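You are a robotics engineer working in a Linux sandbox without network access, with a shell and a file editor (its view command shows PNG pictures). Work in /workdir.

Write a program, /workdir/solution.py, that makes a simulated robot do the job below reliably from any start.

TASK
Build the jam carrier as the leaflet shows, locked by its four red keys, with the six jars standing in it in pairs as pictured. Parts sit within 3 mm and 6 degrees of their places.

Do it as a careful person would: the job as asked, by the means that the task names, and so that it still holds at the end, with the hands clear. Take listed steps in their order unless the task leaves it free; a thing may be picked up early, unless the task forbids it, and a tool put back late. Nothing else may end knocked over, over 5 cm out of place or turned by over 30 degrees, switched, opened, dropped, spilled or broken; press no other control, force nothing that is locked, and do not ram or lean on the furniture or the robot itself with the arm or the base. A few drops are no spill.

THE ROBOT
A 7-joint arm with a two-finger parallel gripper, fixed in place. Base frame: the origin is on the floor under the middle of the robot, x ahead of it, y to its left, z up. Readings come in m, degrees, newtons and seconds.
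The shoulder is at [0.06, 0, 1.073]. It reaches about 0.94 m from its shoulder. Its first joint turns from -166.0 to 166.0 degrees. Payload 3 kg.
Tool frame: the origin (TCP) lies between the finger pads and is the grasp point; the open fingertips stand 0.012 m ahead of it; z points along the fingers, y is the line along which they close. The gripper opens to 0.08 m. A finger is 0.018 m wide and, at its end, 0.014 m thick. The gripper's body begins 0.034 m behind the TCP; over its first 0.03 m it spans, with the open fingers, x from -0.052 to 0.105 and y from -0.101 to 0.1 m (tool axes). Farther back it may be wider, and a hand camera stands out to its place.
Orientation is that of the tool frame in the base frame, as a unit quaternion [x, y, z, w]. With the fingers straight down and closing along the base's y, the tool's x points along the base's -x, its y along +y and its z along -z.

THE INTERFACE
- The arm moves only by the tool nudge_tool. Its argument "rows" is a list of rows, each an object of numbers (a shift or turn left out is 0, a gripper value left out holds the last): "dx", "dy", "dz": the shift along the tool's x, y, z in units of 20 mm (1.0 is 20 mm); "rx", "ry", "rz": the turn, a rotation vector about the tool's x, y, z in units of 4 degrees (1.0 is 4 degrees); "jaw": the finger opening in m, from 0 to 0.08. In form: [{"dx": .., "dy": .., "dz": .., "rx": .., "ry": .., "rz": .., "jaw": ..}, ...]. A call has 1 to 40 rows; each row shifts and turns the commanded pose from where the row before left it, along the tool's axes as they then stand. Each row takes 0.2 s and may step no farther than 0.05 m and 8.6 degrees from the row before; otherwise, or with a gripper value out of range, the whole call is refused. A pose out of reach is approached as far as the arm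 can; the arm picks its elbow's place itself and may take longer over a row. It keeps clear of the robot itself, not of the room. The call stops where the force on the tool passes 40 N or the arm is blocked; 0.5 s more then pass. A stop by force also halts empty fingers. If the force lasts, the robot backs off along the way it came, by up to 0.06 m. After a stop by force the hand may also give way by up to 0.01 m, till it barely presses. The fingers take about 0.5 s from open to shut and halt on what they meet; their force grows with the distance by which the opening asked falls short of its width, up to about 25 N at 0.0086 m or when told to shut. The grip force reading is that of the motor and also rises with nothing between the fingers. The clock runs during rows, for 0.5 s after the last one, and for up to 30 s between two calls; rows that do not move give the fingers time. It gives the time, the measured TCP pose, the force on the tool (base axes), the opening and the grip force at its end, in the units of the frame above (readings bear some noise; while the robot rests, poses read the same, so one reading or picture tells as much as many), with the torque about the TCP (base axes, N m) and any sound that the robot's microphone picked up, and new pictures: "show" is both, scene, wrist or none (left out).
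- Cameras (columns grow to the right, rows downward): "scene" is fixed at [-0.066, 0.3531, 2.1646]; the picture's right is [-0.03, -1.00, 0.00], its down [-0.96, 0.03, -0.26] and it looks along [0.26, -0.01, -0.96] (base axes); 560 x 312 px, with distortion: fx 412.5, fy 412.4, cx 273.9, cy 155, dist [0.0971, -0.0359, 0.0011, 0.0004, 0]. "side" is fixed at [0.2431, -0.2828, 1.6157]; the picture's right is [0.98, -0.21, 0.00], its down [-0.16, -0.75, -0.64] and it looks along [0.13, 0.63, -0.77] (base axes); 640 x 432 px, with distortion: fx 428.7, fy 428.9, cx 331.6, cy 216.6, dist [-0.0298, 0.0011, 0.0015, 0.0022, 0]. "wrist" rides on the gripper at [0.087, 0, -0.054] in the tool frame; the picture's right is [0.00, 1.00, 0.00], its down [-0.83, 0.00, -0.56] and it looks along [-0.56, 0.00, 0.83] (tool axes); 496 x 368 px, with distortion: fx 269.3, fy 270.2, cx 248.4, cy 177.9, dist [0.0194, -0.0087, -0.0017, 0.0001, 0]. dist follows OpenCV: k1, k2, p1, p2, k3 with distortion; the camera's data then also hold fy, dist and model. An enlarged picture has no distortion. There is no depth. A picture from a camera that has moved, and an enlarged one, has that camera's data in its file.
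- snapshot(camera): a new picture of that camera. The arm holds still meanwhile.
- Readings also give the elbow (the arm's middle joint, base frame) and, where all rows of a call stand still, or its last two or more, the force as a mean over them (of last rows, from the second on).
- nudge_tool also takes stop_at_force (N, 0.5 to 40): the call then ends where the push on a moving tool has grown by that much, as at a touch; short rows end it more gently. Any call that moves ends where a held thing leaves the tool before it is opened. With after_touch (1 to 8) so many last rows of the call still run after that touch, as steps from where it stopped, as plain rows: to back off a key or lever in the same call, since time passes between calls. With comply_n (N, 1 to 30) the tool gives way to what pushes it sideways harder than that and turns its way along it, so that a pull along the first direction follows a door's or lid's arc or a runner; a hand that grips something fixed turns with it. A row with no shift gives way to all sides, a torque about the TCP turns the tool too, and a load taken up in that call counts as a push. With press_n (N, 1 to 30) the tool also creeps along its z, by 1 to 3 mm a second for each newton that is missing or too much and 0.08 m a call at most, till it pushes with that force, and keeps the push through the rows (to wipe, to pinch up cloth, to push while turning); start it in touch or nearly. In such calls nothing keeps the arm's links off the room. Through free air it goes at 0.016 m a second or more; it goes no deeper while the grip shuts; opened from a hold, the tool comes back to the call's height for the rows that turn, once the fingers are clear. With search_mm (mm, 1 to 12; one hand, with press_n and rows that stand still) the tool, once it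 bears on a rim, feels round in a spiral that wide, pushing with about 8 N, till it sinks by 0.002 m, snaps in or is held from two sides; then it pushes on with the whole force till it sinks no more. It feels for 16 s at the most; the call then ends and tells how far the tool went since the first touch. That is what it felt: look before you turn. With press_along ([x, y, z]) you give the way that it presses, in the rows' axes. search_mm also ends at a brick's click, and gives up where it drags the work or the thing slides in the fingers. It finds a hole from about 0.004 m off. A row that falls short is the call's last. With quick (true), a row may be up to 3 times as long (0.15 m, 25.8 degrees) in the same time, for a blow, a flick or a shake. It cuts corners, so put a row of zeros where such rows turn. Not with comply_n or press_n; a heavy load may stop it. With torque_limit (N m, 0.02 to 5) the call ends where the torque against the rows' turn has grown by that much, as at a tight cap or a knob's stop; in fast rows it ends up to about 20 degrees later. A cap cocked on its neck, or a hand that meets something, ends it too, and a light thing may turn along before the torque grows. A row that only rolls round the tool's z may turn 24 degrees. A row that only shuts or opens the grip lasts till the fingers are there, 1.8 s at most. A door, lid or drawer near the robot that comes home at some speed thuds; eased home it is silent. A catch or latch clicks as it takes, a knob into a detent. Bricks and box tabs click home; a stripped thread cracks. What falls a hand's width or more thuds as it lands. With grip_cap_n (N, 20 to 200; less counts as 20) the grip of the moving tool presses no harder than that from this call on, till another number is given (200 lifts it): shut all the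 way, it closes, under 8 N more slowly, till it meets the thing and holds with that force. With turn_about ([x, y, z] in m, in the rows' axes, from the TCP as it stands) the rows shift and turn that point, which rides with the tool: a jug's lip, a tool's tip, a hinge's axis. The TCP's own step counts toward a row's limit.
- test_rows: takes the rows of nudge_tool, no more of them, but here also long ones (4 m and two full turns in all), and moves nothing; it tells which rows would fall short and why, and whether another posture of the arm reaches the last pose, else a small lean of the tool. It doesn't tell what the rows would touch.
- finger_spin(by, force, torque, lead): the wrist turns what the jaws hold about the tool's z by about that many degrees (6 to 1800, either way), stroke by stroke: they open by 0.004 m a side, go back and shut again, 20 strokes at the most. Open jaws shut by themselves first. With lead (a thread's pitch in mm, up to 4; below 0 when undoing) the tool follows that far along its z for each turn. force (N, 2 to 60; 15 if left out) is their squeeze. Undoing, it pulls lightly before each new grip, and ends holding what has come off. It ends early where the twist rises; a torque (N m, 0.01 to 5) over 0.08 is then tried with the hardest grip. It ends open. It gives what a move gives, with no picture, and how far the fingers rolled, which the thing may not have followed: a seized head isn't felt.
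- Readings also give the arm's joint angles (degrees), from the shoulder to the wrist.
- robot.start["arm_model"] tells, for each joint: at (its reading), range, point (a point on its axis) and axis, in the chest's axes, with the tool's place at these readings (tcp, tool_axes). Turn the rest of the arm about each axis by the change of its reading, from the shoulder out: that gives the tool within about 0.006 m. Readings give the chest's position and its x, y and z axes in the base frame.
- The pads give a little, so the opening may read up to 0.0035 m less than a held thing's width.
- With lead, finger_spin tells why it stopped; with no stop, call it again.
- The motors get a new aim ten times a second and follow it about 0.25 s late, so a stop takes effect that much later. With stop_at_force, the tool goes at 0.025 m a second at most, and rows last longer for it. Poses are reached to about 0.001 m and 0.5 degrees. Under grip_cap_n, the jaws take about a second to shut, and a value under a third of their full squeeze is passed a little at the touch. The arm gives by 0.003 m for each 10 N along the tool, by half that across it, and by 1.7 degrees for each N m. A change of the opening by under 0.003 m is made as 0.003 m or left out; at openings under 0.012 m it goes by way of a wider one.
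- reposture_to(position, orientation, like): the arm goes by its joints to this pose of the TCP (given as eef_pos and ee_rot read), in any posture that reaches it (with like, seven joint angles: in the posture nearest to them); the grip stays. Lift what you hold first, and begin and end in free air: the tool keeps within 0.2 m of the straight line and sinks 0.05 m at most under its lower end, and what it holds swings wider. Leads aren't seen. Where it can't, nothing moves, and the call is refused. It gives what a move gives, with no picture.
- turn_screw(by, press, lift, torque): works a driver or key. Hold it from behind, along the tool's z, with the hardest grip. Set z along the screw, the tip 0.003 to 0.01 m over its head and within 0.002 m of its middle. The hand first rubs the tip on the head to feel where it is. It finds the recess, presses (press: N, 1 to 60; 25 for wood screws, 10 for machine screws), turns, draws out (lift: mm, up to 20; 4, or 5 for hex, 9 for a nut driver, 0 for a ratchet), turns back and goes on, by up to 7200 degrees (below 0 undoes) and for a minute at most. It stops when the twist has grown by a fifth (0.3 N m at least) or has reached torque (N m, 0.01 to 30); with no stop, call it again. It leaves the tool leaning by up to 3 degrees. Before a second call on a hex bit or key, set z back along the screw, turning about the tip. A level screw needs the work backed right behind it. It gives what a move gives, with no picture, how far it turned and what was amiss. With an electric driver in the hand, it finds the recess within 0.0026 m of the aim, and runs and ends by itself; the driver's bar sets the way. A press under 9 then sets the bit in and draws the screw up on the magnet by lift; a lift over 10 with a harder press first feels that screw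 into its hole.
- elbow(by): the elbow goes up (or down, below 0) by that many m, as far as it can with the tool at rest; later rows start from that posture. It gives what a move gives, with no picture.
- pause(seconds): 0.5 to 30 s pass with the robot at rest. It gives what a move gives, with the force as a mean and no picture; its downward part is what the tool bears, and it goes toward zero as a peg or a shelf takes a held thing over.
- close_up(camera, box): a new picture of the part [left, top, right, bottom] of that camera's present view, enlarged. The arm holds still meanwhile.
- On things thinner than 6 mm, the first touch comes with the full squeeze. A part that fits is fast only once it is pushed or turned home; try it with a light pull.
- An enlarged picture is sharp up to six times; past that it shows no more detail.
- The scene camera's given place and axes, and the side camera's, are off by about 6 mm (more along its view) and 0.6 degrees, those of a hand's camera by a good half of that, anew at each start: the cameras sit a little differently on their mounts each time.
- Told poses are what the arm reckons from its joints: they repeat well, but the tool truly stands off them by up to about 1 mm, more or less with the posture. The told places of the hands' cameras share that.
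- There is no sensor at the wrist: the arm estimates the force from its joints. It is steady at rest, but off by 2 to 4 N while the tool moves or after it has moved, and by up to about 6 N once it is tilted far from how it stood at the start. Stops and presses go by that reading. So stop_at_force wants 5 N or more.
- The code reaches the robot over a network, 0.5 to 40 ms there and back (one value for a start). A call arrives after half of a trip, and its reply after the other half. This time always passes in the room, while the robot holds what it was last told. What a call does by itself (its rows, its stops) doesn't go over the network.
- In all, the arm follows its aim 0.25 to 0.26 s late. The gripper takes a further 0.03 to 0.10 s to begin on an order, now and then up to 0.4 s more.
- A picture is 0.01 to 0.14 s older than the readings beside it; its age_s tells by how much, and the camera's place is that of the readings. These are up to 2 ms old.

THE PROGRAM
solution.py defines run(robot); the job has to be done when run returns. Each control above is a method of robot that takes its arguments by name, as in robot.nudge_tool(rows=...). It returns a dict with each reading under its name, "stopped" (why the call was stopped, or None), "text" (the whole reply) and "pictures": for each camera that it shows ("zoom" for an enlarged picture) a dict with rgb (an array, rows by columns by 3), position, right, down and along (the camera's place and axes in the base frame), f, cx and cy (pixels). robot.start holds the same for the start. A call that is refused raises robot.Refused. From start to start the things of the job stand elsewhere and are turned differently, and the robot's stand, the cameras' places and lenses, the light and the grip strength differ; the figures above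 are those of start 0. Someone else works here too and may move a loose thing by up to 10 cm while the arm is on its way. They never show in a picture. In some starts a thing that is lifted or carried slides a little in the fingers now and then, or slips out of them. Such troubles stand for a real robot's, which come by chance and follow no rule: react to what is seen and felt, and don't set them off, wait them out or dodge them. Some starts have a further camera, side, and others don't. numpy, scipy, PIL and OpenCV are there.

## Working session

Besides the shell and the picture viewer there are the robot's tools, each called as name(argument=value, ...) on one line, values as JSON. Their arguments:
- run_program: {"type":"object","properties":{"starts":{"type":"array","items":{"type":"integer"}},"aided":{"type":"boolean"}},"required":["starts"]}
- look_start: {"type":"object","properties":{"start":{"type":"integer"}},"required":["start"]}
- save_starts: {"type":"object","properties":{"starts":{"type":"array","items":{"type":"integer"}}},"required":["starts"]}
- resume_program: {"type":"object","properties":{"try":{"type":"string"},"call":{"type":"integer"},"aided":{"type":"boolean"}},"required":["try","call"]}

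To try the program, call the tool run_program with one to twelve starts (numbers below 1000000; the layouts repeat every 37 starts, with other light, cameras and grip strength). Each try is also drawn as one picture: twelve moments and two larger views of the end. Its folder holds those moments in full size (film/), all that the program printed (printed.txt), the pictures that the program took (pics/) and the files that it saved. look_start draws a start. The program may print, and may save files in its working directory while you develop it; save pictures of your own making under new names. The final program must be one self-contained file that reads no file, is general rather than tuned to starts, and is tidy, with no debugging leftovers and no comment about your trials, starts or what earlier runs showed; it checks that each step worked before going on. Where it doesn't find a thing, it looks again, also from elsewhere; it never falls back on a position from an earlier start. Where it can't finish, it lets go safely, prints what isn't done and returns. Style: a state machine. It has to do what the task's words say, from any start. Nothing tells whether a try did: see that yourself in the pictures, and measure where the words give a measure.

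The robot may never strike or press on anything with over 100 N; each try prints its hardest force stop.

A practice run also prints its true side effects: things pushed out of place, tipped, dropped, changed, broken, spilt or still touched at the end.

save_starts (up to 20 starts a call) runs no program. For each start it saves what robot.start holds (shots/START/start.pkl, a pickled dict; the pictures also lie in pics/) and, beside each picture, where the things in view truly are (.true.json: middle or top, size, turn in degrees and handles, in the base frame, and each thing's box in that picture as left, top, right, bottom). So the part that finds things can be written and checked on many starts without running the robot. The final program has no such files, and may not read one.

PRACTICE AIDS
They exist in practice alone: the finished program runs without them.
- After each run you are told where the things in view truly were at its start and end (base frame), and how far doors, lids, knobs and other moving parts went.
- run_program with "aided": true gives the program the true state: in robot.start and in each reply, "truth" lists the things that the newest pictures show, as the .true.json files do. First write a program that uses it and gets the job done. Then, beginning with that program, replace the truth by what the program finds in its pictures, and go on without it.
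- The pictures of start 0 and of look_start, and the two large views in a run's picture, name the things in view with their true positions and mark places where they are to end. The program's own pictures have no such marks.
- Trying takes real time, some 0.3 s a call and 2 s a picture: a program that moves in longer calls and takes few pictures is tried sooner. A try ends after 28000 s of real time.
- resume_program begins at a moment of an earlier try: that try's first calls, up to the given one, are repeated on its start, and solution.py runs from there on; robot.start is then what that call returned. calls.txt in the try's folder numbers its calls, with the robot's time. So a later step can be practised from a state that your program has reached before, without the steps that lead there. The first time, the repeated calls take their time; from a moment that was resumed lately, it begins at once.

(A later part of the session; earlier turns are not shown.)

```bash
cd /workdir && cat src/e_plan.py
```

```text
# ---------------------------------------------------------------- planning

HOVER = 100.0
MOVABLE = {RED_KEY: 2.0, HANDLE_BAR: 4.0, **{jar: 2.0 for jar in JARS}}
# The room that building needs, in the carrier's frame: half length, half width and the height that may stand there.
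ROOM = ((160, 90, 0), (255, 25, 0), (195, 115, 48), (130, 175, 85))
LATE_ROOM = ((140, 90, 0), (130, 175, 85))
FLOOR_ROOM = ((131, 28, 0), (94, 72, 0))
CARRIER_ROOM = ((125, 84, 0),)
BAR_REGRIP = Hold(0, grasp(71, 17), 20)
KEY_TOOL, DIVIDER_TOOL = grasp(-116.5, 46, -41), spin(Z, 90) @ grasp(35, 71, 48)


class Step:
    """A part to be built in. Each goal is a seat in the carrier and the pose at which the part is lowered.

    `askew` are ways to hold it off that pose while it is brought there; `within` is how near its seat it must be seen.
    """

    def __init__(self, kind, method, seats, away=0.0, proud=0.0, turns=None, room=LATE_ROOM, askew=(UPRIGHT,), within=3.0):
        self.kind, self.method, self.room, self.askew, self.within = kind, method, room, askew, within
        self.goals = [(end @ seat @ turn, end @ shift(-away, 0, proud) @ seat @ turn)
                      for end, seat in seats for turn in turns or kind.turns]


def leaflet_steps():
    def pair(kind, method, seat, **options):
        return [Step(kind, method, [(end, seat)], **options) for end in BOTH_WAYS]

    return (pair(CARRIER_END, 'slide_on', shift(-95) @ spin(Z, 90), away=47, room=ROOM)
            + pair(RED_KEY, 'drop_key', shift(-108.5, 0, 4), proud=4, turns=[UPRIGHT], room=ROOM, askew=[shift(-6)], within=6)
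            + pair(CARRIER_SIDE, 'hang_side', shift(0, 64, 24))
            + [Step(LONG_DIVIDER, 'set_divider', [(UPRIGHT, shift(0, 0, 18))], askew=[spin(Z, 14), spin(Z, -14)])]
            + pair(SHORT_DIVIDER, 'cross_divider', shift(30.4, 0, 24) @ spin(Z, 90), proud=8)
            + [Step(JARS[k], 'stand_jar', [(UPRIGHT, shift(61 * (k - 1), y, 24))], within=5) for k in (1, 0, 2) for y in (-32, 32)]
            + [Step(HANDLE_BAR, 'thread_bar', [(end, shift(-95, 0, 128)) for end in BOTH_WAYS], away=148, turns=[UPRIGHT], within=8),
               Step(HANDLE_BAR, 'push_bar', [(end, shift(0, 0, 128)) for end in BOTH_WAYS], turns=[UPRIGHT], within=4)]
            + pair(RED_KEY, 'pin_bar', shift(-108.5, 0, 124), proud=3, turns=[UPRIGHT], within=6))


class Move:
    """A thing, the hold on it and where it is lowered: in the carrier for a step, else on the table."""

    def __init__(self, thing, hold, entry, method, step=None, seat=None):
        self.thing, self.turn, self.hold, self.width = thing, thing.kind.turns[hold.turn], hold.pose, hold.width
        self.entry, self.method, self.step, self.seat = entry, method, step, seat


def intrusion(points, T, room):
    """How deep each point reaches into the room of a carrier standing at T."""
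    x, y, z = np.moveaxis(np.abs(apply(inv(T), points)), -1, 0)
    return np.max([np.where(z >= height, np.minimum(length - x, width - y), -99) for length, width, height in room], 0)


class Planner:
    def __init__(self, world, kinematics):
        self.world, self.kinematics = world, kinematics
        self.lean_strains = {}
        self.site, self.room, self.lane, self.stuck = None, ROOM, [], []

    def costs(self, tools, gaps, obstacles, rises=(0, 15, 40, 70, HOVER), least=0.8):
        """For each pose of the tool, what it costs to come down to it; infinite where it can't."""
        q, spare = self.kinematics.solve(tools)
        above, spare_above = self.kinematics.solve([shifted(T, rises[-1] * Z) for T in tools])
        spare = np.where(np.abs(above - q)[:, 4:].max(1) < 50, np.minimum(spare, spare_above), -1)
        joints, gaps = self.kinematics.forward(q)[1], np.broadcast_to(gaps, len(tools))
        costs = np.full(len(tools), np.inf)
        for k in np.flatnonzero(spare > 2):
            room = obstacles.arm_clearance(joints[k])
            for rise in rises:
                if room > least:
                    room = min(room, obstacles.clearance(shifted(tools[k], rise * Z), gaps[k]))
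            if room > least:
                costs[k] = max(8 - room, 0) ** 2 / 8 + max(14 - spare[k], 0) ** 2 / 40 + max(abs(q[k, 4]) - 70, 0) / 40
        return costs

    def narrow(self, holds, poses, room, obstacles, choice):
        """The holds that work on a part at one of the poses, the cheapest first; that pose's number is noted as `choice`."""
        if not holds:
            return []
        costs = self.costs([T @ hold.pose for hold in holds for T in poses], [hold.width + room for hold in holds for _ in poses],
                           obstacles).reshape(len(holds), -1)
        return sorted((hold._replace(cost=hold.cost + cost.min(), **{choice: cost.argmin()})
                       for hold, cost in zip(holds, costs) if cost.min() < np.inf), key=lambda hold: hold.cost)

    def picks(self, holds, kind, T, obstacles):
        return self.narrow(holds, [T @ turn for turn in kind.turns], JAW_ROOM, obstacles, 'turn')

    def next_move(self, step, may_drag):
        """What to do next toward a step: clear the site, drag the floor there, regrip the part or build it in."""
        world = self.world
        self.site, hold = self.best_site() if may_drag else (world.floor.pose, None)
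        self.room, path = step.room, [] if hold is None else self.drag_path(self.site)
        self.lane = [apply(T, FLOOR.cloud[::5]) for T in path]
        for thing in self.movable():
            points = apply(thing.pose, thing.shape.cloud)
            in_lane = any(intrusion(points, T, FLOOR_ROOM).max() > 0 for T in path[1:])
            hemmed = may_drag and intrusion(apply(thing.pose, thing.kind.reach), self.site, CARRIER_ROOM).max() > 0
            if in_lane or hemmed or intrusion(points, self.site, self.room).max() > (0 if may_drag else 8):
                move = self.aside(thing) or self.make_room(thing)
                if move is None and in_lane:
                    self.room = FLOOR_ROOM
                    move = self.aside(thing)
                if move is None and in_lane and thing not in self.stuck:
                    self.stuck.append(thing)
                    return self.next_move(step, may_drag)
                if move or in_lane:
                    return move
        return self.build(step) if hold is None else Move(world.floor, hold, self.site, 'drag')

    def movable(self):
        return [t for t in self.world.things if t.kind in MOVABLE and t.seat is None]

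    def build(self, step):
        world, kind = self.world, step.kind
        if step.method == 'push_bar':
            bar = world.of(kind)[0]
            seat, entry = min(step.goals, key=lambda goal: apart(world.floor.pose @ goal[0], bar.pose)[1])
            return Move(bar, BAR_REGRIP, entry, step.method, step, seat)
        loose = [t for t in world.of(kind) if t.seat is None]
        arrivals = self.narrow(kind.grasps, [world.floor.pose @ entry for _, entry in step.goals], 4, world.obstacles(*loose), 'goal')
        options = [(hold.cost + np.linalg.norm(thing.middle - self.kinematics.shoulder) / 100, thing, hold)
                   for thing in loose for hold in self.picks(arrivals, kind, thing.pose, world.obstacles())[:1]]
        if options:
            _, thing, hold = min(options, key=lambda option: option[0])
            seat, entry = step.goals[hold.goal]
            return Move(thing, hold, entry, step.method, step, seat)
        loose.sort(key=lambda t: t.stance)
        for attempt, thing in itertools.product((self.aside, self.make_room), loose if arrivals else ()):
            move = attempt(thing, arrivals)
            if move:
                return move
        return None

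    def grid(self, pitch):
        """Places on the table within easy reach."""
        span = np.arange(-760, 761, pitch)
        places = np.array([(x, y, 0) for x in span for y in span if 330 < np.hypot(x, y) < 750], float)
        places += np.r_[self.kinematics.shoulder[:2], self.world.table]
        return places[self.world.inside(places) > 0]

    def spots(self, thing, rest, avoid):
        """Poses on free parts of the table, outside the room of the site, the roomiest first."""
        world = self.world
        others = np.vstack([apply(T, shape.cloud[::3]) for shape, T in world.bodies(thing)] + self.lane + list(avoid))
        tree = cKDTree(others[:, :2])
        places = self.grid(25)
        places = places[tree.query(places[:, :2])[0] > 25]
        centred = shift(*-apply(rest, thing.shape.middle)[:2]) @ rest
        outline = apply(centred, thing.shape.cloud[::9])
        ranked = []
        for yaw in range(0, 1 if thing.kind in JARS and rest is UPRIGHT else 360, 30):
            points = apply(spin(Z, yaw), outline) + places[:, None]
            room = tree.query(points[..., :2])[0].min(1)
            reach = apply(spin(Z, yaw) @ centred, thing.kind.reach) + places[:, None]
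            depth = np.maximum(intrusion(points, self.site, self.room).max(1), intrusion(reach, self.site, CARRIER_ROOM).max(1))
            free = (room > 14) & (depth < -8) & (world.inside(points).min(1) > -10)
            cost = 0.05 * np.linalg.norm(places - thing.middle, axis=1) - np.minimum(room, 90)
            ranked += [(cost[k], shift(*places[k]) @ spin(Z, yaw) @ centred) for k in np.flatnonzero(free)]
        return [T for _, T in sorted(ranked, key=lambda spot: spot[0])][:150]

    def slots(self, thing, rest):
        """Free poses in the slots of the rack."""
        rack = self.world.of(RACK_OF_SIDES)[0]
        centred = shift(*-apply(rest, thing.shape.middle)[:2]) @ rest
        leeway = 132 - apply(centred, thing.shape.corners)[:, 0].max()
        tree = cKDTree(self.world.obstacles(thing, rack).points)
        poses = [rack.pose @ shift(share * leeway, y, 8) @ turn @ centred
                 for share in (0, 0.5, -0.5, 0.9, -0.9) for y in SLOTS[thing.kind] for turn in BOTH_WAYS]
        return [T for T in poses if tree.query(apply(T, thing.shape.cloud))[0].min() > 10]

    def aside(self, thing, onward=None, avoid=(), ignoring=()):
        """A move that takes a thing from where it is and parks it."""
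        picks = self.picks(thing.kind.grasps + thing.kind.regrips, thing.kind, thing.pose, self.world.obstacles(*ignoring))
        return self.park(thing, picks, onward, avoid, ignoring)

    def park(self, thing, holds, onward=None, avoid=(), ignoring=()):
        """A move that puts a thing down in the handiest rest that one of the holds allows.

        With `onward`, it goes where one of those holds can take it or, if it is not yet upright, where it can be turned further.
        """
        def suiting(rests, choice):
            return [hold for hold in choice if any(bare.clearance(rest @ turn @ hold.pose, hold.width + 10) > 1.5
                                                   for rest in rests for turn in BOTH_WAYS)]

        kind = thing.kind
        obstacles, bare = self.world.obstacles(thing, *ignoring), Obstacles([], -8 * (kind in SLOTS))
        for number, rest in enumerate(kind.rests[:thing.stance + 1]):
            slotted, fitting = kind in SLOTS and number < 2, suiting([rest], holds)
            following = suiting(kind.rests[:number], suiting([rest], kind.regrips)) if number else (onward or [])[:8]
            for spot in (self.slots(thing, rest) if slotted else self.spots(thing, rest, avoid)) if fitting else ():
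                if onward and not self.picks(following, kind, spot, obstacles):
                    continue
                for hold in self.narrow(fitting[:8], [spot @ T for T in kind.turns], 10, obstacles, 'goal')[:1]:
                    return Move(thing, hold, spot @ kind.turns[hold.goal], 'slot_in' if slotted else 'set_down')
        return None

    def make_room(self, thing, onward=None):
        """A move that takes away something that keeps the hand from this thing."""
        near = sorted((t for t in self.movable() if t is not thing),
                      key=lambda t: np.linalg.norm(apply(t.pose, t.shape.cloud) - thing.middle, axis=1).min())[:4]
        ring = np.array([thing.middle + r * level(a) for r in (50, 100) for a in range(0, 360, 20)])
        for group in [g for size in (1, 2, 3) for g in itertools.combinations(near, size)]:
            for blocker in group if self.aside(thing, onward, ignoring=group) else ():
                move = self.aside(blocker, avoid=[ring])
                if move:
                    return move
        return None

    def best_site(self):
        """Where to build: the floor's pose there, and the grasp that drags it there if it has to move."""
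        world, floor = self.world, self.world.floor
        things = [t for t in world.things if t is not floor and t.kind is not CARRIER_END]
        clouds = [np.vstack([apply(t.pose, t.shape.rim[::14, :3]), t.corners]) for t in things]
        points, first = np.vstack(clouds), np.cumsum([0] + [len(c) for c in clouds[:-1]])
        reaches = np.vstack([apply(t.pose, t.kind.reach) for t in things])
        prices = np.array([MOVABLE.get(t.kind, 1000.0) + 100 * (t in self.stuck) for t in things])
        feet = np.array([(x, y, 0) for x in (-150, 150) for y in (-80, 80)])

        def price(depths):
            return np.where(depths > 0, prices, 0.3 * np.clip(1 + depths / 15, 0, 1)).sum()

        def depths_in(T):
            return np.maximum(np.maximum.reduceat(intrusion(points, T, ROOM), first),
                              intrusion(reaches, T, CARRIER_ROOM).reshape(len(things), -1).max(1))

        sites = [floor.pose] + [shift(*place) @ spin(Z, heading(floor.pose[:3, 0]) + turn)
                                for place in self.grid(20) if np.linalg.norm(place - floor.pose[:3, 3]) < 280
                                for turn in range(-130, 131, 10)]
        sites = [T for T in sites if T is floor.pose or world.inside(apply(T, feet)).min() > -15]
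        costs = np.array([price(depths_in(T)) + (0 if T is floor.pose else 1.5 + np.dot(apart(T, floor.pose), (0.005, 0.012)))
                          for T in sites])
        fixed = world.obstacles(floor, *[t for t in world.things if t.kind in MOVABLE or t.kind is CARRIER_END])
        best = (np.inf, floor.pose, None)
        for k in np.argsort(costs):
            T = sites[k]
            if costs[k] >= min(best[0], 500):
                break
            cost = costs[k] + self.lean_strain(T)
            cost += self.strain(T, fixed) if cost < best[0] else 0
            if cost >= best[0]:
                continue
            if T is floor.pose:
                best = (cost, T, None)
                continue
            path = self.drag_path(T)
            swept = np.max([intrusion(points, step, FLOOR_ROOM) for step in path[1:]], 0)
            depths = np.maximum(depths_in(T), np.maximum.reduceat(swept, first))
            cost += price(depths) - price(depths_in(T))
            obstacles = world.obstacles(floor, *[t for t, depth in zip(things, depths) if depth > 0])
            for hold in CARRIER_FLOOR.grasps if cost < best[0] else ():
                tools = [step @ hold.pose for step in path]
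                if np.ptp(self.kinematics.solve(tools)[0][:, 6]) < 180:
                    strain = self.costs(tools, hold.width + JAW_ROOM, obstacles, rises=(0, 40, HOVER), least=4).max()
                    best = min(best, (cost + strain / 4, T, hold), key=lambda site: site[0])
        return best[1:]

    def drag_path(self, site):
        """The floor's poses from where it lies to a site."""
        start = self.world.floor.pose
        way, turn = site[:3, 3] - start[:3, 3], wrap(heading(site[:3, 0]) - heading(start[:3, 0]))
        return [shifted(start, share * way) @ spin(Z, share * turn) for share in np.linspace(0, 1, 9)]

    def lean_strain(self, site):
        """What it costs the arm to lean in to the keys and dividers; it only depends on the site's reach and turn."""
        outward = (site[:3, 3] - self.kinematics.shoulder) * (1, 1, 0)
        reach, turn = 15 * round(np.linalg.norm(outward) / 15), 5 * round(wrap(heading(site[:3, 0]) - heading(outward), 180) / 5)
        if (reach, turn) not in self.lean_strains:
            T = shift(self.kinematics.shoulder[0] + reach, self.kinematics.shoulder[1], self.world.table) @ spin(Z, turn)
            tools = [T @ end @ tool for tool in (KEY_TOOL, DIVIDER_TOOL) for end in BOTH_WAYS]
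            costs = self.costs(tools, 20, Obstacles([], self.world.table - 10), (0, HOVER))
            flips = 0.02 * np.abs(self.kinematics.solve(tools)[0][:, 2])
            self.lean_strains[reach, turn] = (costs + flips)[:2].sum() + (costs + flips)[2:].min()
        return self.lean_strains[reach, turn]

    def strain(self, site, obstacles):
        """What the poses cost that leave the arm the least choice."""
        keys = [site @ end @ KEY_TOOL for end in BOTH_WAYS]
        sides = [site @ end @ shift(0, 64, 24) @ turn @ grasp(-33, 38) for end in BOTH_WAYS for turn in BOTH_WAYS]
        ends = [site @ end @ shift(-142, 0, 0) @ spin(Z, a) @ grasp(0, 152) for end in BOTH_WAYS for a in (90, -90)]
        bars = [site @ end @ shift(x, 0, 128) @ grasp(-20, 15) for end in BOTH_WAYS for x in (-245, 90)]
        costs = self.costs(keys + sides + ends + bars, 20, obstacles)
        for k in (10, 12):
            if obstacles.clearance(bars[k - 10], 20, (BAR, inv(grasp(-20, 15)))) < 15:
                costs[k] = np.inf
        return 0.2 * costs[:2].sum() + costs[2:10].reshape(4, 2).min(1).sum() + costs[10:].reshape(2, 2).max(1).min()

    def view(self, target, distance, azimuths, elevations, thing=None):
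        """The first of these views on a place that the arm can take, unless a later one shows much more of the thing."""
        tools = [shift(*target) @ spin(Z, azimuth) @ DOWN @ spin(Y, elevation - 55.8) @ shift(*-apply(CAMERA, distance * Z))
                 for azimuth in azimuths for elevation in elevations]
        costs = self.costs(tools, 80, self.world.obstacles(), rises=(0,), least=15)
        tools = [tool for tool, cost in zip(tools, costs) if cost < 1]
        if thing is None or not tools:
            return tools[0] if tools else None
        points = apply(thing.pose, thing.shape.skin[::3])
        hidden = np.array([hidden_by(self.world.bodies(thing), points, (tool @ CAMERA)[:3, 3]).mean() for tool in tools])
        return tools[np.argmax(hidden < hidden.min() + 0.15)]

    def route(self, start, joints, goal, gap, obstacles, load=None):
        """A way from start to goal that is clear of everything and as low as may be, or None.

        It has poses that lead up, joint angles that lead across, and poses that lead down.
        """
        def room(T):
            return obstacles.clearance(T, gap, load)

        kinematics = self.kinematics
        arrival = kinematics.solve([goal])[0][0]
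        for rise in (None, 0, 40, 90, 150, 220, 300) if obstacles.clearance(goal, gap) > 0 else ():
            height = max(start[2, 3], goal[2, 3]) + (rise or 0)
            (up, first), (over, last) = [self.lifted(T, q, T[2, 3] if rise is None else height)
                                         for T, q in ((start, joints), (goal, arrival))]
            ascent, sweep, descent = self.line(start, up), self.sweep(first, last), self.line(over, goal)
            across, arms = kinematics.forward(sweep[1:])[:2]
            sag = 50 * Z * (abs(last[4] - first[4]) > 90)
            if all(room(T) > min(room(end) - 1.5, 20) for end, leg in ((start, ascent), (goal, descent)) for T in leg) \
                    and all(room(shifted(T, -sag)) > 22 and obstacles.arm_clearance(arm) > 5 for T, arm in zip(across, arms)):
                return ascent[-1::-2][::-1], sweep, descent[-1::-2][::-1]
        return None

    def lifted(self, T, joints, height):
        """The pose raised to a height and drawn in as far as the arm's reach asks, with its joint angles."""
        inward = unit((self.kinematics.shoulder - T[:3, 3]) * (1, 1, 0))
        tools = [shifted(T, (height - T[2, 3]) * Z + drawn * inward) for drawn in range(0, 300, 20)]
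        q, spare = self.kinematics.settle(tools, [joints] * len(tools))
        best = np.argmax(spare > min(spare.max(), 0) - 4)
        return tools[best], q[best]

    @staticmethod
    def line(start, goal):
        count = int(np.ceil(apart(start, goal)[0] / 19 - 0.001))
        return [between(start, goal, (k + 1) / count) for k in range(count)]

    def sweep(self, first, last):
        """Even steps of the joints, each a small one for the tool."""
        dense = self.kinematics.forward(np.linspace(first, last, 60))[0]
        steps = np.array([apart(a, b) for a, b in zip(dense, dense[1:])])
        return np.linspace(first, last, int(np.max(steps / (19, 3.7)) * len(steps)) + 2)
```

```bash
cd /workdir && sed -n 1,300p src/f_job.py
```

```text
# ---------------------------------------------------------------- the job

PATIENCE, MOST_TRIES = 8, 20
AROUND = np.vstack([np.eye(3), -np.eye(3)])
SIDEWAYS = ((-40, -65, -15, -95, -125), (40, 65, 15, 95, 125))


class Job:
    """The state machine. Each state is a method that returns the next state, or None at the end."""

    def __init__(self, robot):
        self.robot, self.arm = robot, Arm(robot)
        self.world = World(self.arm.kinematics.shoulder[2] - 333)
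        self.planner = Planner(self.world, self.arm.kinematics)
        self.steps = leaflet_steps()
        self.may_drag = True
        self.move = self.held = self.last_look = None
        self.troubles, self.lost, self.tries = [], [], 0

    def run(self, state):
        while state:
            try:
                state = state()
            except Trouble as trouble:
                self.troubles.append(trouble)
                state = self.recover if len(self.troubles) < PATIENCE + 3 else self.give_up

    # ------------------------------------------------------------ moving

    @property
    def carried(self):
        return None if self.held is None else self.move.thing

    def go(self, *poses, **how):
        if not self.arm.move(*poses, **how):
            raise Trouble(f'the hand did not get through: {self.arm.stopped}')

    def travel(self, goal):
        arm = self.arm
        load = self.carried and (self.carried.shape, self.held)
        route = self.planner.route(arm.aim, arm.joints, goal, max(arm.gap, arm.jaw), self.world.obstacles(self.carried), load)
        if route is None:
            raise Trouble('there is no clear way for the arm')
        if not arm.follow(*route):
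            raise Trouble(f'the arm was stopped on its way: {arm.stopped}')

    def holding(self, T):
        """The tool's pose that brings the held part to a pose in the carrier."""
        return self.world.floor.pose @ T @ inv(self.held)

    def in_carrier(self):
        """The held part's pose in the carrier."""
        return inv(self.world.floor.pose) @ self.arm.tool @ self.held

    def put(self, T, up=0.0, **how):
        self.go(self.holding(shifted(T, up * Z)), **how)

    def push(self, T, speed=15):
        """Moves the held part toward a pose in the carrier until it is there or meets something."""
        self.arm.move(self.holding(T), speed=speed, feel=8, free=False)
        self.check_grip()

    def wiggle(self, start, end, swings, strokes):
        """Feeds the held part slowly from one pose to another while swinging it, so that it finds a narrow opening."""
        swings = itertools.cycle([sense * swing for swing in swings for sense in (1, -1)])
        self.put(start, speed=25, free=False)
        poses = [shifted(between(start, end, (k + 1) / (strokes + 1)), next(swings)) for k in range(strokes)] + [end]
        self.go(*map(self.holding, poses), speed=6.5, free=False)

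    def check_grip(self):
        if self.arm.gap < self.move.width / 2:
            raise Trouble(f'the {self.move.thing.kind.name} is not in the fingers')

    # ------------------------------------------------------------ looking

    def outward(self, azimuth, reach):
        return np.r_[self.arm.kinematics.shoulder[:2], self.world.table] + reach * level(azimuth)

    def look_at(self, target, distance, turns, elevations=(56, 68), points=None, thing=None):
        """A picture of a place, from the direction that shows the thing best; turn 0 looks away from the robot."""
        ahead = heading(target - self.arm.kinematics.shoulder)
        tool = self.planner.view(target, distance, [ahead + turn for turn in turns], elevations, thing)
        if tool is None:
            return []
        self.travel(tool)
        if not self.carried and self.arm.gap < 75:
            self.arm.open(80)
        return [self.arm.picture(points)]

    def look_round(self, target, distance, **how):
        return [picture for turns in SIDEWAYS for picture in self.look_at(target, distance, turns, **how)]

    def look_over_table(self, distance=530, turn=0):
        """Pictures of the whole table, and the middle of what they show."""
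        scene = self.robot.start['pictures']['scene']
        eye, along = np.array(scene['position']) * 1000, np.array(scene['along'])
        ahead = heading(eye + along * (self.world.table - eye[2]) / along[2] - self.arm.kinematics.shoulder)
        return self.outward(ahead, 600), [picture for side, reach in ((44, 580), (22, 720), (0, 560), (-22, 720), (-44, 580))
                                          for picture in self.look_at(self.outward(ahead + side, reach), distance, (turn,), (70,))]

    def sight(self, thing, pictures, loose):
        """Fits a thing that stands still, taking it to be within `loose` of where it is thought to be."""
        turn = 0.01 if thing.sight is LID else min(np.degrees(loose / thing.shape.radius), 2 * loose)
        return Fit(thing.sight, thing.pose, pictures, (loose, loose, 0.8, 0.3, 0.3, turn), thing.level_frame,
                   self.world.bodies(thing), thing.kind.colour)

    def see_carrier(self, pictures, slack):
        """Finds where the carrier stands now; the slack is along it and across it."""
        world = self.world
        parts = [t for t in world.built() if t.kind not in JARS + [HANDLE_BAR, RED_KEY]]
        guess = shift(*world.floor.pose[:2, 3], world.table) @ spin(Z, heading(world.floor.pose[:3, 0]))
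        fit = Fit(Group([(t.shape, t.seat) for t in parts]), guess, pictures, (*slack, 0.7, 0.1, 0.1, slack[1] / 2),
                  guess, world.bodies(*parts))
        if fit.support < 0.3:
            raise Trouble('the carrier is not where it was', world.floor)
        world.place_carrier(fit.pose)

    def see_held(self, picture):
        """Finds how the part sits in the fingers, where it can shift and pivot."""
        thing, tool = self.move.thing, self.arm.tool
        fits = []
        for shifts, pivot in ((1, 1), (5, 6), (12, 20)):
            if not fits or fits[-1].support < 0.65:
                fits.append(Fit(thing.sight, tool @ self.held, [picture], (shifts, 0.2, shifts, 0.2, pivot, 0.2), tool,
                                self.world.bodies(thing), None if thing.kind in JARS else thing.kind.colour))
        fit = max(fits, key=lambda f: f.support - 0.1 * fits.index(f))
        if fit.support < 0.3:
            raise Trouble(f'the {thing.kind.name} is not to be seen in the fingers')
        self.held, thing.pose = inv(tool) @ fit.pose, fit.pose

    def observe(self, *places, slack=(1.5, 1.5)):
        """Measures the held part and the carrier in one picture that shows the part and these points of the carrier."""
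        self.check_grip()
        part = apply(self.in_carrier(), self.move.thing.shape.corners)
        picture = self.arm.picture(apply(self.world.floor.pose, np.vstack([part, *places])))
        self.see_held(picture)
        self.see_carrier([picture], slack)
        return picture

    def expect(self, T, within, points=None):
        """Checks that the held part, or these points of it, have got to a pose in the carrier."""
        points = self.move.thing.shape.corners if points is None else points
        if np.linalg.norm(apply(self.in_carrier(), points) - apply(T, points), axis=1).max() > within:
            raise Trouble(f'the {self.move.thing.kind.name} does not go in')

    def watch(self, pictures):
        """Checks that the loose things in view are where they were."""
        for thing in self.planner.movable():
            seen = np.concatenate([[]] + [picture.coloured(thing.sight, thing.pose, thing.kind.colour, self.world.bodies(thing))
                                          for picture in pictures])
            if len(seen) > 25 and seen.mean() < 0.25:
                raise Trouble(f'the {thing.kind.name} is not where it was', thing)

    def study(self, thing):
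        """Finds from close by how a thing stands or lies."""
        world, middle, size = self.world, thing.middle, thing.shape.radius
        block = world.of(KEY_BLOCK)[0].pose
        for x in BLOCK_HOLES if thing.kind is RED_KEY and world.outline is None else ():
            if np.linalg.norm((apply(block, (x, 0, 0)) - middle)[:2]) < 14:
                thing.pose = block @ shift(x, 0, 4)
                return
        pictures = self.look_round(middle, 230 + size, elevations=(48, 58, 70), points=middle + (size + 10) * AROUND, thing=thing)
        T = recognise(thing.kind, pictures, world.known(thing), np.r_[middle[:2], world.table], 25, fallen=True) if pictures else None
        if T is not None:
            thing.pose = T

    # ------------------------------------------------------------ states: finding and fetching

    def survey(self):
        """Looks over the table, calibrates the hand camera and finds everything."""
        world, arm = self.world, self.arm
        world.things.clear()
        again = len(self.troubles)
        middle, pictures = self.look_over_table(530 - 25 * (again % 3), 25 * ((again + 1) % 3 - 1))
        arm.grey = table_grey(pictures)
        for picture in pictures:
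            picture.grey, picture.camera = arm.grey, picture.tool @ CAMERA
        floor = recognise(CARRIER_FLOOR, pictures, [], middle, 650)
        if floor is None:
            raise Trouble('the floor is not to be seen')
        for turn, elevation in ((-70, 66), (0, 60), (70, 66)):
            pictures += self.look_at(floor[:3, 3], 400, (turn, 0.7 * turn), (elevation, 76))
        arm.mount, floor = calibrate(pictures, floor)
        world.table = middle[2] = floor[2, 3]
        for picture in pictures:
            picture.camera = picture.tool @ arm.mount
        world.add(CARRIER_FLOOR, floor)
        for kind in KINDS:
            while len(world.of(kind)) < kind.count:
                behind = self.outward(heading(middle - arm.kinematics.shoulder), 870)
                T = recognise(kind, pictures, world.known(), *((behind, 300) if kind is STANDING_LEAFLET else (middle, 650)))
                if T is None:
                    raise Trouble(f'the {kind.name} is not to be seen')
                world.add(kind, T)
        for key in world.of(RED_KEY):
            self.study(key)
        world.outline = ConvexHull(np.vstack([t.corners[:, :2] for t in world.things])).equations
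        self.troubles.clear()
        return self.choose

    def choose(self):
        self.tries += 1
        if self.tries > MOST_TRIES:
            self.troubles.append(Trouble('moving things about leads nowhere'))
        if len(self.troubles) >= PATIENCE or self.tries > MOST_TRIES:
            return self.give_up
        if not self.steps:
            return self.inspect
        kind = self.steps[0].kind
        self.move = self.planner.next_move(self.steps[0], self.may_drag)
        if self.move is None:
            self.lost += [t for t in self.world.of(kind) if t.seat is None]
            raise Trouble(f'no way is found to bring the {kind.name} to its place')
        self.move.thing.pose = self.move.thing.pose @ self.move.turn
        return self.locate

    def locate(self):
        """Comes down over the thing, looking twice on the way."""
        arm, move, thing = self.arm, self.move, self.move.thing
        arm.jaw = move.width + JAW_ROOM
        self.travel(shifted(thing.pose @ move.hold, HOVER * Z))
        self.watch([arm.picture()])
        pictures = []
        for height, loose in ((35, 5), (25, 1.5)):
            pictures.append(arm.picture(np.vstack([thing.corners + d for d in 2 * loose * AROUND])))
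            fit = self.sight(thing, pictures, loose)
            if fit.support < 0.35:
                raise Trouble(f'the {thing.kind.name} is not where it was', thing)
            thing.pose = fit.pose
            self.go(shifted(thing.pose @ move.hold, height * Z), speed=4 * height)
        return self.grip

    def grip(self):
        arm, move, thing = self.arm, self.move, self.move.thing
        goal = thing.pose @ move.hold
        if thing.corners[:, 2].max() < self.world.table + 12:
            arm.move(shifted(goal, -4 * Z), speed=15, feel=6, free=False)
            self.go(shifted(arm.tool, 0.5 * Z), free=False)
        else:
            arm.move(goal, speed=25, feel=10)
        if apart(arm.tool, goal)[0] > 3.5:
            raise Trouble(f'the fingers met something on their way to the {thing.kind.name}', thing)
        arm.open(0)
        if abs(arm.gap - move.width + 1) > 2.5 + 0.05 * move.width:
            raise Trouble(f'the fingers have not got the {thing.kind.name}', thing)
        off = six_of(inv(arm.tool) @ thing.pose @ move.hold) * (1, 0, 1, 0, 1, 0)
        self.held = motion(off) @ inv(move.hold)
        return getattr(self, move.method) if move.method in ('drag', 'push_bar') else self.lift

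    def lift(self):
        self.go(shifted(self.arm.aim, 30 * Z), speed=50)
        self.go(shifted(self.arm.aim, (HOVER - 30) * Z))
        self.check_grip()
        return self.carry

    def carry(self):
        move = self.move
        self.see_held(self.arm.picture(apply(self.arm.tool @ self.held, move.thing.shape.corners)))
        entry = move.entry if move.step is None else self.world.floor.pose @ move.entry
        if self.world.obstacles(move.thing).clearance(entry @ inv(self.held), move.width) < -1.5:
            raise Trouble(f'the {move.thing.kind.name} has slid too far in the fingers')
        hovers = [shifted(entry @ askew @ inv(self.held), HOVER * Z) for askew in (move.step.askew if move.step else [UPRIGHT])]
        self.travel(hovers[self.arm.kinematics.solve(hovers)[1].argmax()])
        return getattr(self, move.method)

    # ------------------------------------------------------------ states: placing

    def drag(self):
        """Slides the floor over the table to the site."""
        world = self.world
        to_hand = inv(world.floor.pose) @ self.arm.aim
        self.go(*[T @ to_hand for T in self.planner.drag_path(self.move.entry)[1:]], speed=50)
        self.may_drag = False
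        return self.release

    def set_down(self):
        arm = self.arm
        self.see_held(arm.picture(apply(arm.tool @ self.held, self.move.thing.shape.corners)))
        tool = self.move.entry @ inv(self.held)
        self.go(shifted(tool, 12 * Z), speed=80)
        arm.move(shifted(tool, -0.5 * Z), speed=12, feel=8, free=False)
        return self.release

    def slot_in(self):
        """Stands a plate in a slot of its rack."""
        move, rack, floor = self.move, self.world.of(RACK_OF_SIDES)[0], self.world.floor
        place = inv(floor.pose) @ move.entry
        for up in (60, 24):
            self.put(place, up, speed=2 * up)
            self.see_held(self.arm.picture())
        across = rack.pose[:3, 1] @ floor.pose[:3, :3]
        self.wiggle(shifted(place, 15 * Z), shifted(place, 9.5 * Z), [1.2 * across, 2.4 * across], 10)
        self.push(place)
        self.see_held(self.arm.picture())
        self.expect(place, 5)
        return self.release

    def slide_on(self):
```

```bash
cd /workdir && sed -n 300,600p src/f_job.py
```

```text
    def slide_on(self):
        """Stands an end on the table before the tenon, takes it anew as it stands, and slides it home."""
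        arm, move, floor = self.arm, self.move, self.world.floor
        outward = unit(move.entry[:3, 3] - move.seat[:3, 3])
        near = apply(move.seat, END.corners[END.corners[:, 2] < 30]), apply(move.entry, END.corners)
        self.observe(*near)
        self.put(move.entry, 5, speed=100)
        self.put(move.entry, -1, speed=10, free=False)
        arm.open(move.width + 5)
        self.go(arm.tool)
        arm.open(0)
        standing = self.in_carrier()
        self.held = inv(arm.tool) @ floor.pose @ shift(*standing[:2, 3]) @ spin(Z, heading(standing[:3, 0]))
        height = arm.tool[2, 3] - 0.3

        def slide(out, **how):
            now = self.in_carrier()
            goal = shift(*(move.seat[:3, 3] + out * outward)) @ spin(Z, heading(move.seat[:3, 0]) - heading(now[:3, 0]))
            tool = floor.pose @ goal @ shift(*-now[:2, 3]) @ inv(floor.pose) @ arm.tool
            arm.move(shifted(tool, (height - tool[2, 3]) * Z), free=False, speed=20, **how)

        self.observe(*near)
        slide(40)
        for out in (24, -4):
            slide(out, feel=8)
            self.observe(*near, slack=(5, 1.5))
            self.expect(shifted(move.seat, max(out, 0) * outward), 3.5, [(-24, 0, 18), (24, 0, 18)])
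        return self.release

    def drop_key(self):
        """Slides a key down the end's face into the tenon; pushing it against that face also closes the joint."""
        seat = self.move.seat
        outward = unit(seat[:3, 3] * (1, 1, 0))
        hole = apply(seat, box(-20, 20, -28, 28, 10, 20).corners)
        tipped = pose(None, seat[:3, 3]) @ spin(np.cross(Z, outward), 2) @ pose(seat[:3, :3])
        for up in (45, 27):
            self.put(shifted(tipped, 4 * outward), up, speed=2 * up)
            self.observe(hole, slack=(0.3, 1.5))
        flush = shifted(tipped, -3 * outward)
        self.put(flush, 22.5, speed=12, free=False)
        self.wiggle(shifted(flush, 21 * Z), shifted(flush, 16.5 * Z - 1.5 * outward), [1.2 * Y], 6)
        self.push(shifted(seat, 4 * Z - 4.5 * outward))
        self.expect(shifted(seat, 4 * Z - 4.5 * outward), 3)
        return self.release

    def lower_in(self, narrows, within=2.5):
        """Lowers the held part to its entry, wiggling it through each narrow: the height, and the ways to swing."""
        move = self.move
        seat = apply(move.seat, move.thing.shape.corners)
        self.observe(seat)
        self.put(move.seat, narrows[0][0] + 12, speed=70)
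        self.observe(seat)
        for height, swings in narrows:
            self.wiggle(shifted(move.seat, (height + 1) * Z), shifted(move.seat, (height - 4.5) * Z), swings, 4 + 2 * len(swings))
        self.push(move.entry)
        self.observe(seat)
        self.expect(move.entry, within)
        return self.release

    def hang_side(self):
        self.observe(apply(self.move.seat, SIDE.corners))
        self.put(self.move.seat, 55, speed=100)
        return self.lower_in([(23, [1.2 * X, 1.1 * Y])])

    def set_divider(self):
        return self.lower_in([(6, [1.1 * Y])])

    def cross_divider(self):
        return self.lower_in([(46, [1.3 * Y]), (18, [1.1 * X])])

    def stand_jar(self):
        seat = self.move.seat
        cell = apply(seat, box(-45, 45, -45, 45, 0, 46).corners)
        self.observe(cell)
        self.put(seat, 56, speed=80)
        self.observe(cell)
        self.push(seat, speed=25)
        self.expect(seat, 4)
        return self.release

    def thread_bar(self):
        """Feeds the bar through the first end until it lies balanced there."""
        move = self.move
        hole = apply(move.seat, box(-8, 8, -25, 25, -15, 31).corners)
        for up in (25, 0):
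            self.put(move.entry, up, speed=80)
            self.observe(hole)
        self.wiggle(move.seat @ shift(-134), move.seat @ shift(-125), [1.5 * Z], 10)
        self.push(move.seat @ shift(-110))
        self.observe(hole, slack=(4, 1.5))
        self.expect(move.seat @ shift(-110), 5)
        self.push(move.seat @ shift(2), speed=25)
        self.expect(move.seat @ shift(2), 4)
        return self.release

    def push_bar(self):
        """Feeds the bar on through the second end; the last strokes to and fro leave both ends upright."""
        seat = self.move.seat
        self.put(seat @ shift(-90), speed=15, free=False)
        self.put(seat @ shift(-46), speed=25, free=False)
        self.observe(apply(seat, box(85, 105, -25, 25, -15, 31).corners))
        self.wiggle(seat @ shift(-39), seat @ shift(-30), [1.5 * Z], 10)
        self.push(seat @ shift(3.5))
        self.expect(seat @ shift(3.5), 4)
        for x in (-2, 1.2, 0):
            self.put(seat @ shift(x), speed=10, free=False)
        return self.release

    def pin_bar(self):
        """Sets a key into the bar's hole and draws the bar to the middle with it."""
        seat, bar = self.move.seat, self.world.of(HANDLE_BAR)[0]
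        hole = apply(seat, box(-22, 22, -25, 25, 4, 35).corners)
        goal = shifted(seat, 4 * unit(seat[:3, 3] * (1, 1, 0)))
        for up in (48, 28):
            self.put(goal, up, speed=2 * up)
            picture = self.observe(hole, slack=(0.3, 1))
            fit = Fit(BAR, bar.pose, [picture], (3, 0.5, 0.4, 0.3, 0.1, 0.2), None, self.world.bodies(bar), HANDLE_BAR.colour)
            bar.pose, bar.seat = fit.pose, inv(self.world.floor.pose) @ fit.pose
            goal = pose(seat[:3, :3], min(apply(bar.seat, [(-108.5, 0, -4), (108.5, 0, -4)]),
                                          key=lambda point: np.linalg.norm(point - seat[:3, 3])))
        self.wiggle(shifted(goal, 21 * Z), shifted(goal, 14.5 * Z), [1.2 * Y, 1.3 * X], 12)
        self.push(shifted(goal, 11 * Z))
        self.expect(shifted(goal, 11 * Z), 3)
        self.push(shifted(seat, 3 * Z))
        self.expect(shifted(seat, 3 * Z), 2.5)
        return self.release

    # ------------------------------------------------------------ states: checking and mending

    def let_go(self, room=5):
        arm, thing = self.arm, self.move.thing
        thing.pose = arm.tool @ self.held
        if thing is self.world.floor:
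            self.world.place_carrier(thing.pose)
        self.held = None
        arm.open(self.move.width + room)

    def release(self):
        arm = self.arm
        self.let_go(5 if self.move.step else 10)
        self.go(shifted(arm.aim, 25 * Z), speed=40)
        self.last_look = arm.picture(np.vstack([self.move.thing.corners + 20 * d for d in AROUND]))
        self.go(shifted(arm.aim, (HOVER - 25) * Z - arm.aim[:3, 2] * (8, 8, 0)))
        return self.verify

    def verify(self):
        """Looks whether the thing has stayed where it was put."""
        world, move, thing = self.world, self.move, self.move.thing
        if move.step is None and thing is not world.floor:
            thing.pose = move.entry
            fit = self.sight(thing, [self.last_look], 3)
            if fit.support < 0.35:
                raise Trouble(f'the {thing.kind.name} has not stayed where it was put', thing)
            thing.pose = fit.pose
            return self.choose
        self.may_drag = False
        if move.step:
            thing.pose = world.floor.pose @ move.seat
        pictures = self.look_round(thing.middle, 300, thing=thing)
        self.see_carrier(pictures + [self.last_look], (6, 3))
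        if move.step:
            thing.seat = None
            fit = self.measure(thing, move.seat, pictures + [self.last_look])
            thing.pose = fit.pose
            if not self.seated(thing, move.seat, fit, move.step.within):
                raise Trouble(f'the {thing.kind.name} is not in its place', thing if fit.support < 0.35 else None)
            self.count_in(thing, move)
        self.watch(pictures)
        return self.choose

    def count_in(self, thing, move):
        """Notes that a step is done."""
        floor = self.world.floor
        thing.seat = inv(floor.pose) @ thing.pose if thing.kind is HANDLE_BAR else move.seat
        self.world.place_carrier(floor.pose)
        self.steps.remove(move.step)
        self.troubles, self.tries = [], 0

    def measure(self, thing, seat, pictures):
        """Fits a part at or above its seat."""
        fits = []
        for up, loose in ((0, 1.5), (0, 5), (15, 7)):
            if not fits or fits[-1].support < 0.55:
                turn = min(np.degrees(loose / thing.shape.radius), 1.5 * loose)
                fits.append(Fit(thing.kind.sight, self.world.floor.pose @ shifted(seat, up * Z), pictures,
                                (loose, loose, loose, turn, turn, 0.01 if thing.kind in JARS else turn), None,
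                                self.world.bodies(thing), thing.kind.colour))
        return max(fits, key=lambda f: f.support - 0.1 * fits.index(f))

    def seated(self, thing, seat, fit, within):
        middle = shift(*thing.shape.middle)
        off = six_of(inv(self.world.floor.pose @ seat @ middle) @ fit.pose @ middle)
        return fit.support > 0.35 and np.hypot(*off[:2]) < within and -5 < off[2] < 3 and np.linalg.norm(off[3:]) < 2 * within

    def inspect(self):
        """Looks at the finished carrier from both sides and tells what is amiss."""
        world = self.world
        middle = apply(world.floor.pose, (0, 0, 80))
        ahead = heading(middle - self.arm.kinematics.shoulder)
        pictures = []
        for side in (-125, -55, 55, 125):
            turn = heading(world.floor.pose[:3, 0]) + side - ahead
            pictures += self.look_at(middle, 340, (turn, turn - 15, turn + 15), (50, 62, 74, 86))
        self.see_carrier(pictures, (4, 3))
        for thing in world.built():
            fit = self.measure(thing, thing.seat, pictures)
            if fit.seen > 30 and not self.seated(thing, thing.seat, fit, 5):
                print(f'The {thing.kind.name} does not look as if it is in its place.')
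        return None

    def back_off(self):
        """Draws the hand out of where it is, with the part if it still has it."""
        arm, move = self.arm, self.move
        if self.carried and arm.gap < move.width / 2:
            self.lost.append(self.carried)
            self.let_go()
        elif self.carried and move.method in ('drag', 'push_bar'):
            self.let_go()
        elif self.carried and move.step:
            back = (move.entry[:3, 3] - move.seat[:3, 3]) * (1, 1, 0)
            way = (move.entry[:3, 3] - self.in_carrier()[:3, 3]) @ unit(back)
            if 0 < way < np.linalg.norm(back) + 10 and arm.tool[2, 3] < self.holding(move.entry)[2, 3] + 10:
                arm.move(shifted(arm.tool, way * self.world.floor.pose[:3, :3] @ unit(back)), speed=25, free=False)
        elif not self.carried and move and arm.jaw == 0:
            arm.open(max(arm.gap + 6, move.width + JAW_ROOM))
        rise = np.clip(self.world.table + 230 - arm.tool[2, 3], 30, HOVER)
        arm.move(shifted(arm.tool, 25 * Z), speed=30, free=False)
        arm.move(shifted(arm.tool, (rise - 25) * Z - arm.tool[:3, 2] * (8, 8, 0)), speed=100)

    def recover(self):
        if self.troubles[-1].lost:
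            self.lost.append(self.troubles[-1].lost)
        self.back_off()
        return self.resume

    def resume(self):
        """Takes up the job again where it can; a part that keeps giving trouble is put down to be taken anew."""
        if self.world.outline is None:
            return self.survey
        if self.carried and (len(self.troubles) % 3 == 0 or len(self.troubles) >= PATIENCE):
            return self.put_away
        return self.search if self.lost else self.carry if self.carried else self.choose

    def put_away(self):
        move = self.planner.park(self.carried, [Hold(0, inv(self.held), self.move.width)])
        if move is None:
            raise Trouble(f'there is no place to put the {self.carried.kind.name} down')
        self.move = move
        return self.carry

    def search(self):
        """Looks for a thing that has been moved or has fallen: first near where it was, then all over the table."""
        world, move, thing = self.world, self.move, self.lost[0]
        place = np.r_[thing.middle[:2], world.table]
        distance = 400 - 45 * (len(self.troubles) % 3)
        pictures = self.look_round(place, distance, elevations=(58, 72)) + self.look_at(place, distance, (0, 30, -30), (80,))
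        self.lost = [t for t in self.lost if t is not thing]
        if move and move.step in self.steps and move.thing is thing:
            fit = self.measure(thing, move.seat, pictures)
            if fit.support > 0.55 and fit.seen > 20 and self.seated(thing, move.seat, fit, move.step.within):
                thing.pose = fit.pose
                self.count_in(thing, move)
                return self.resume
        T = recognise(thing.kind, pictures, world.known(thing), place, 200, fallen=True) if pictures else None
        if T is None:
            middle, more = self.look_over_table()
            T = recognise(thing.kind, pictures + more, world.known(thing), middle, 650, fallen=True)
        if T is None:
            raise Trouble(f'the {thing.kind.name} is not to be found', thing)
        if thing is world.floor:
            world.place_carrier(min((T @ turn for turn in BOTH_WAYS), key=lambda found: apart(found, thing.pose)[1]))
        else:
            thing.pose, thing.seat = T, None
            self.study(thing)
        self.watch(pictures)
        return self.resume

    def give_up(self):
        """Sets down what is in the hand, lifts the hand and tells what is left to do."""
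        arm = self.arm
        if self.carried:
            arm.move(shifted(arm.tool, (self.world.table - arm.tool[2, 3]) * Z), speed=25, feel=8, free=False)
            self.let_go(10)
        self.back_off()
        print(f'Stopped because {self.troubles[-1]}. Not done:', ', '.join(step.kind.name for step in self.steps) or 'the last look')
        return None


def run(robot):
    job = Job(robot)
    job.run(job.survey)
```

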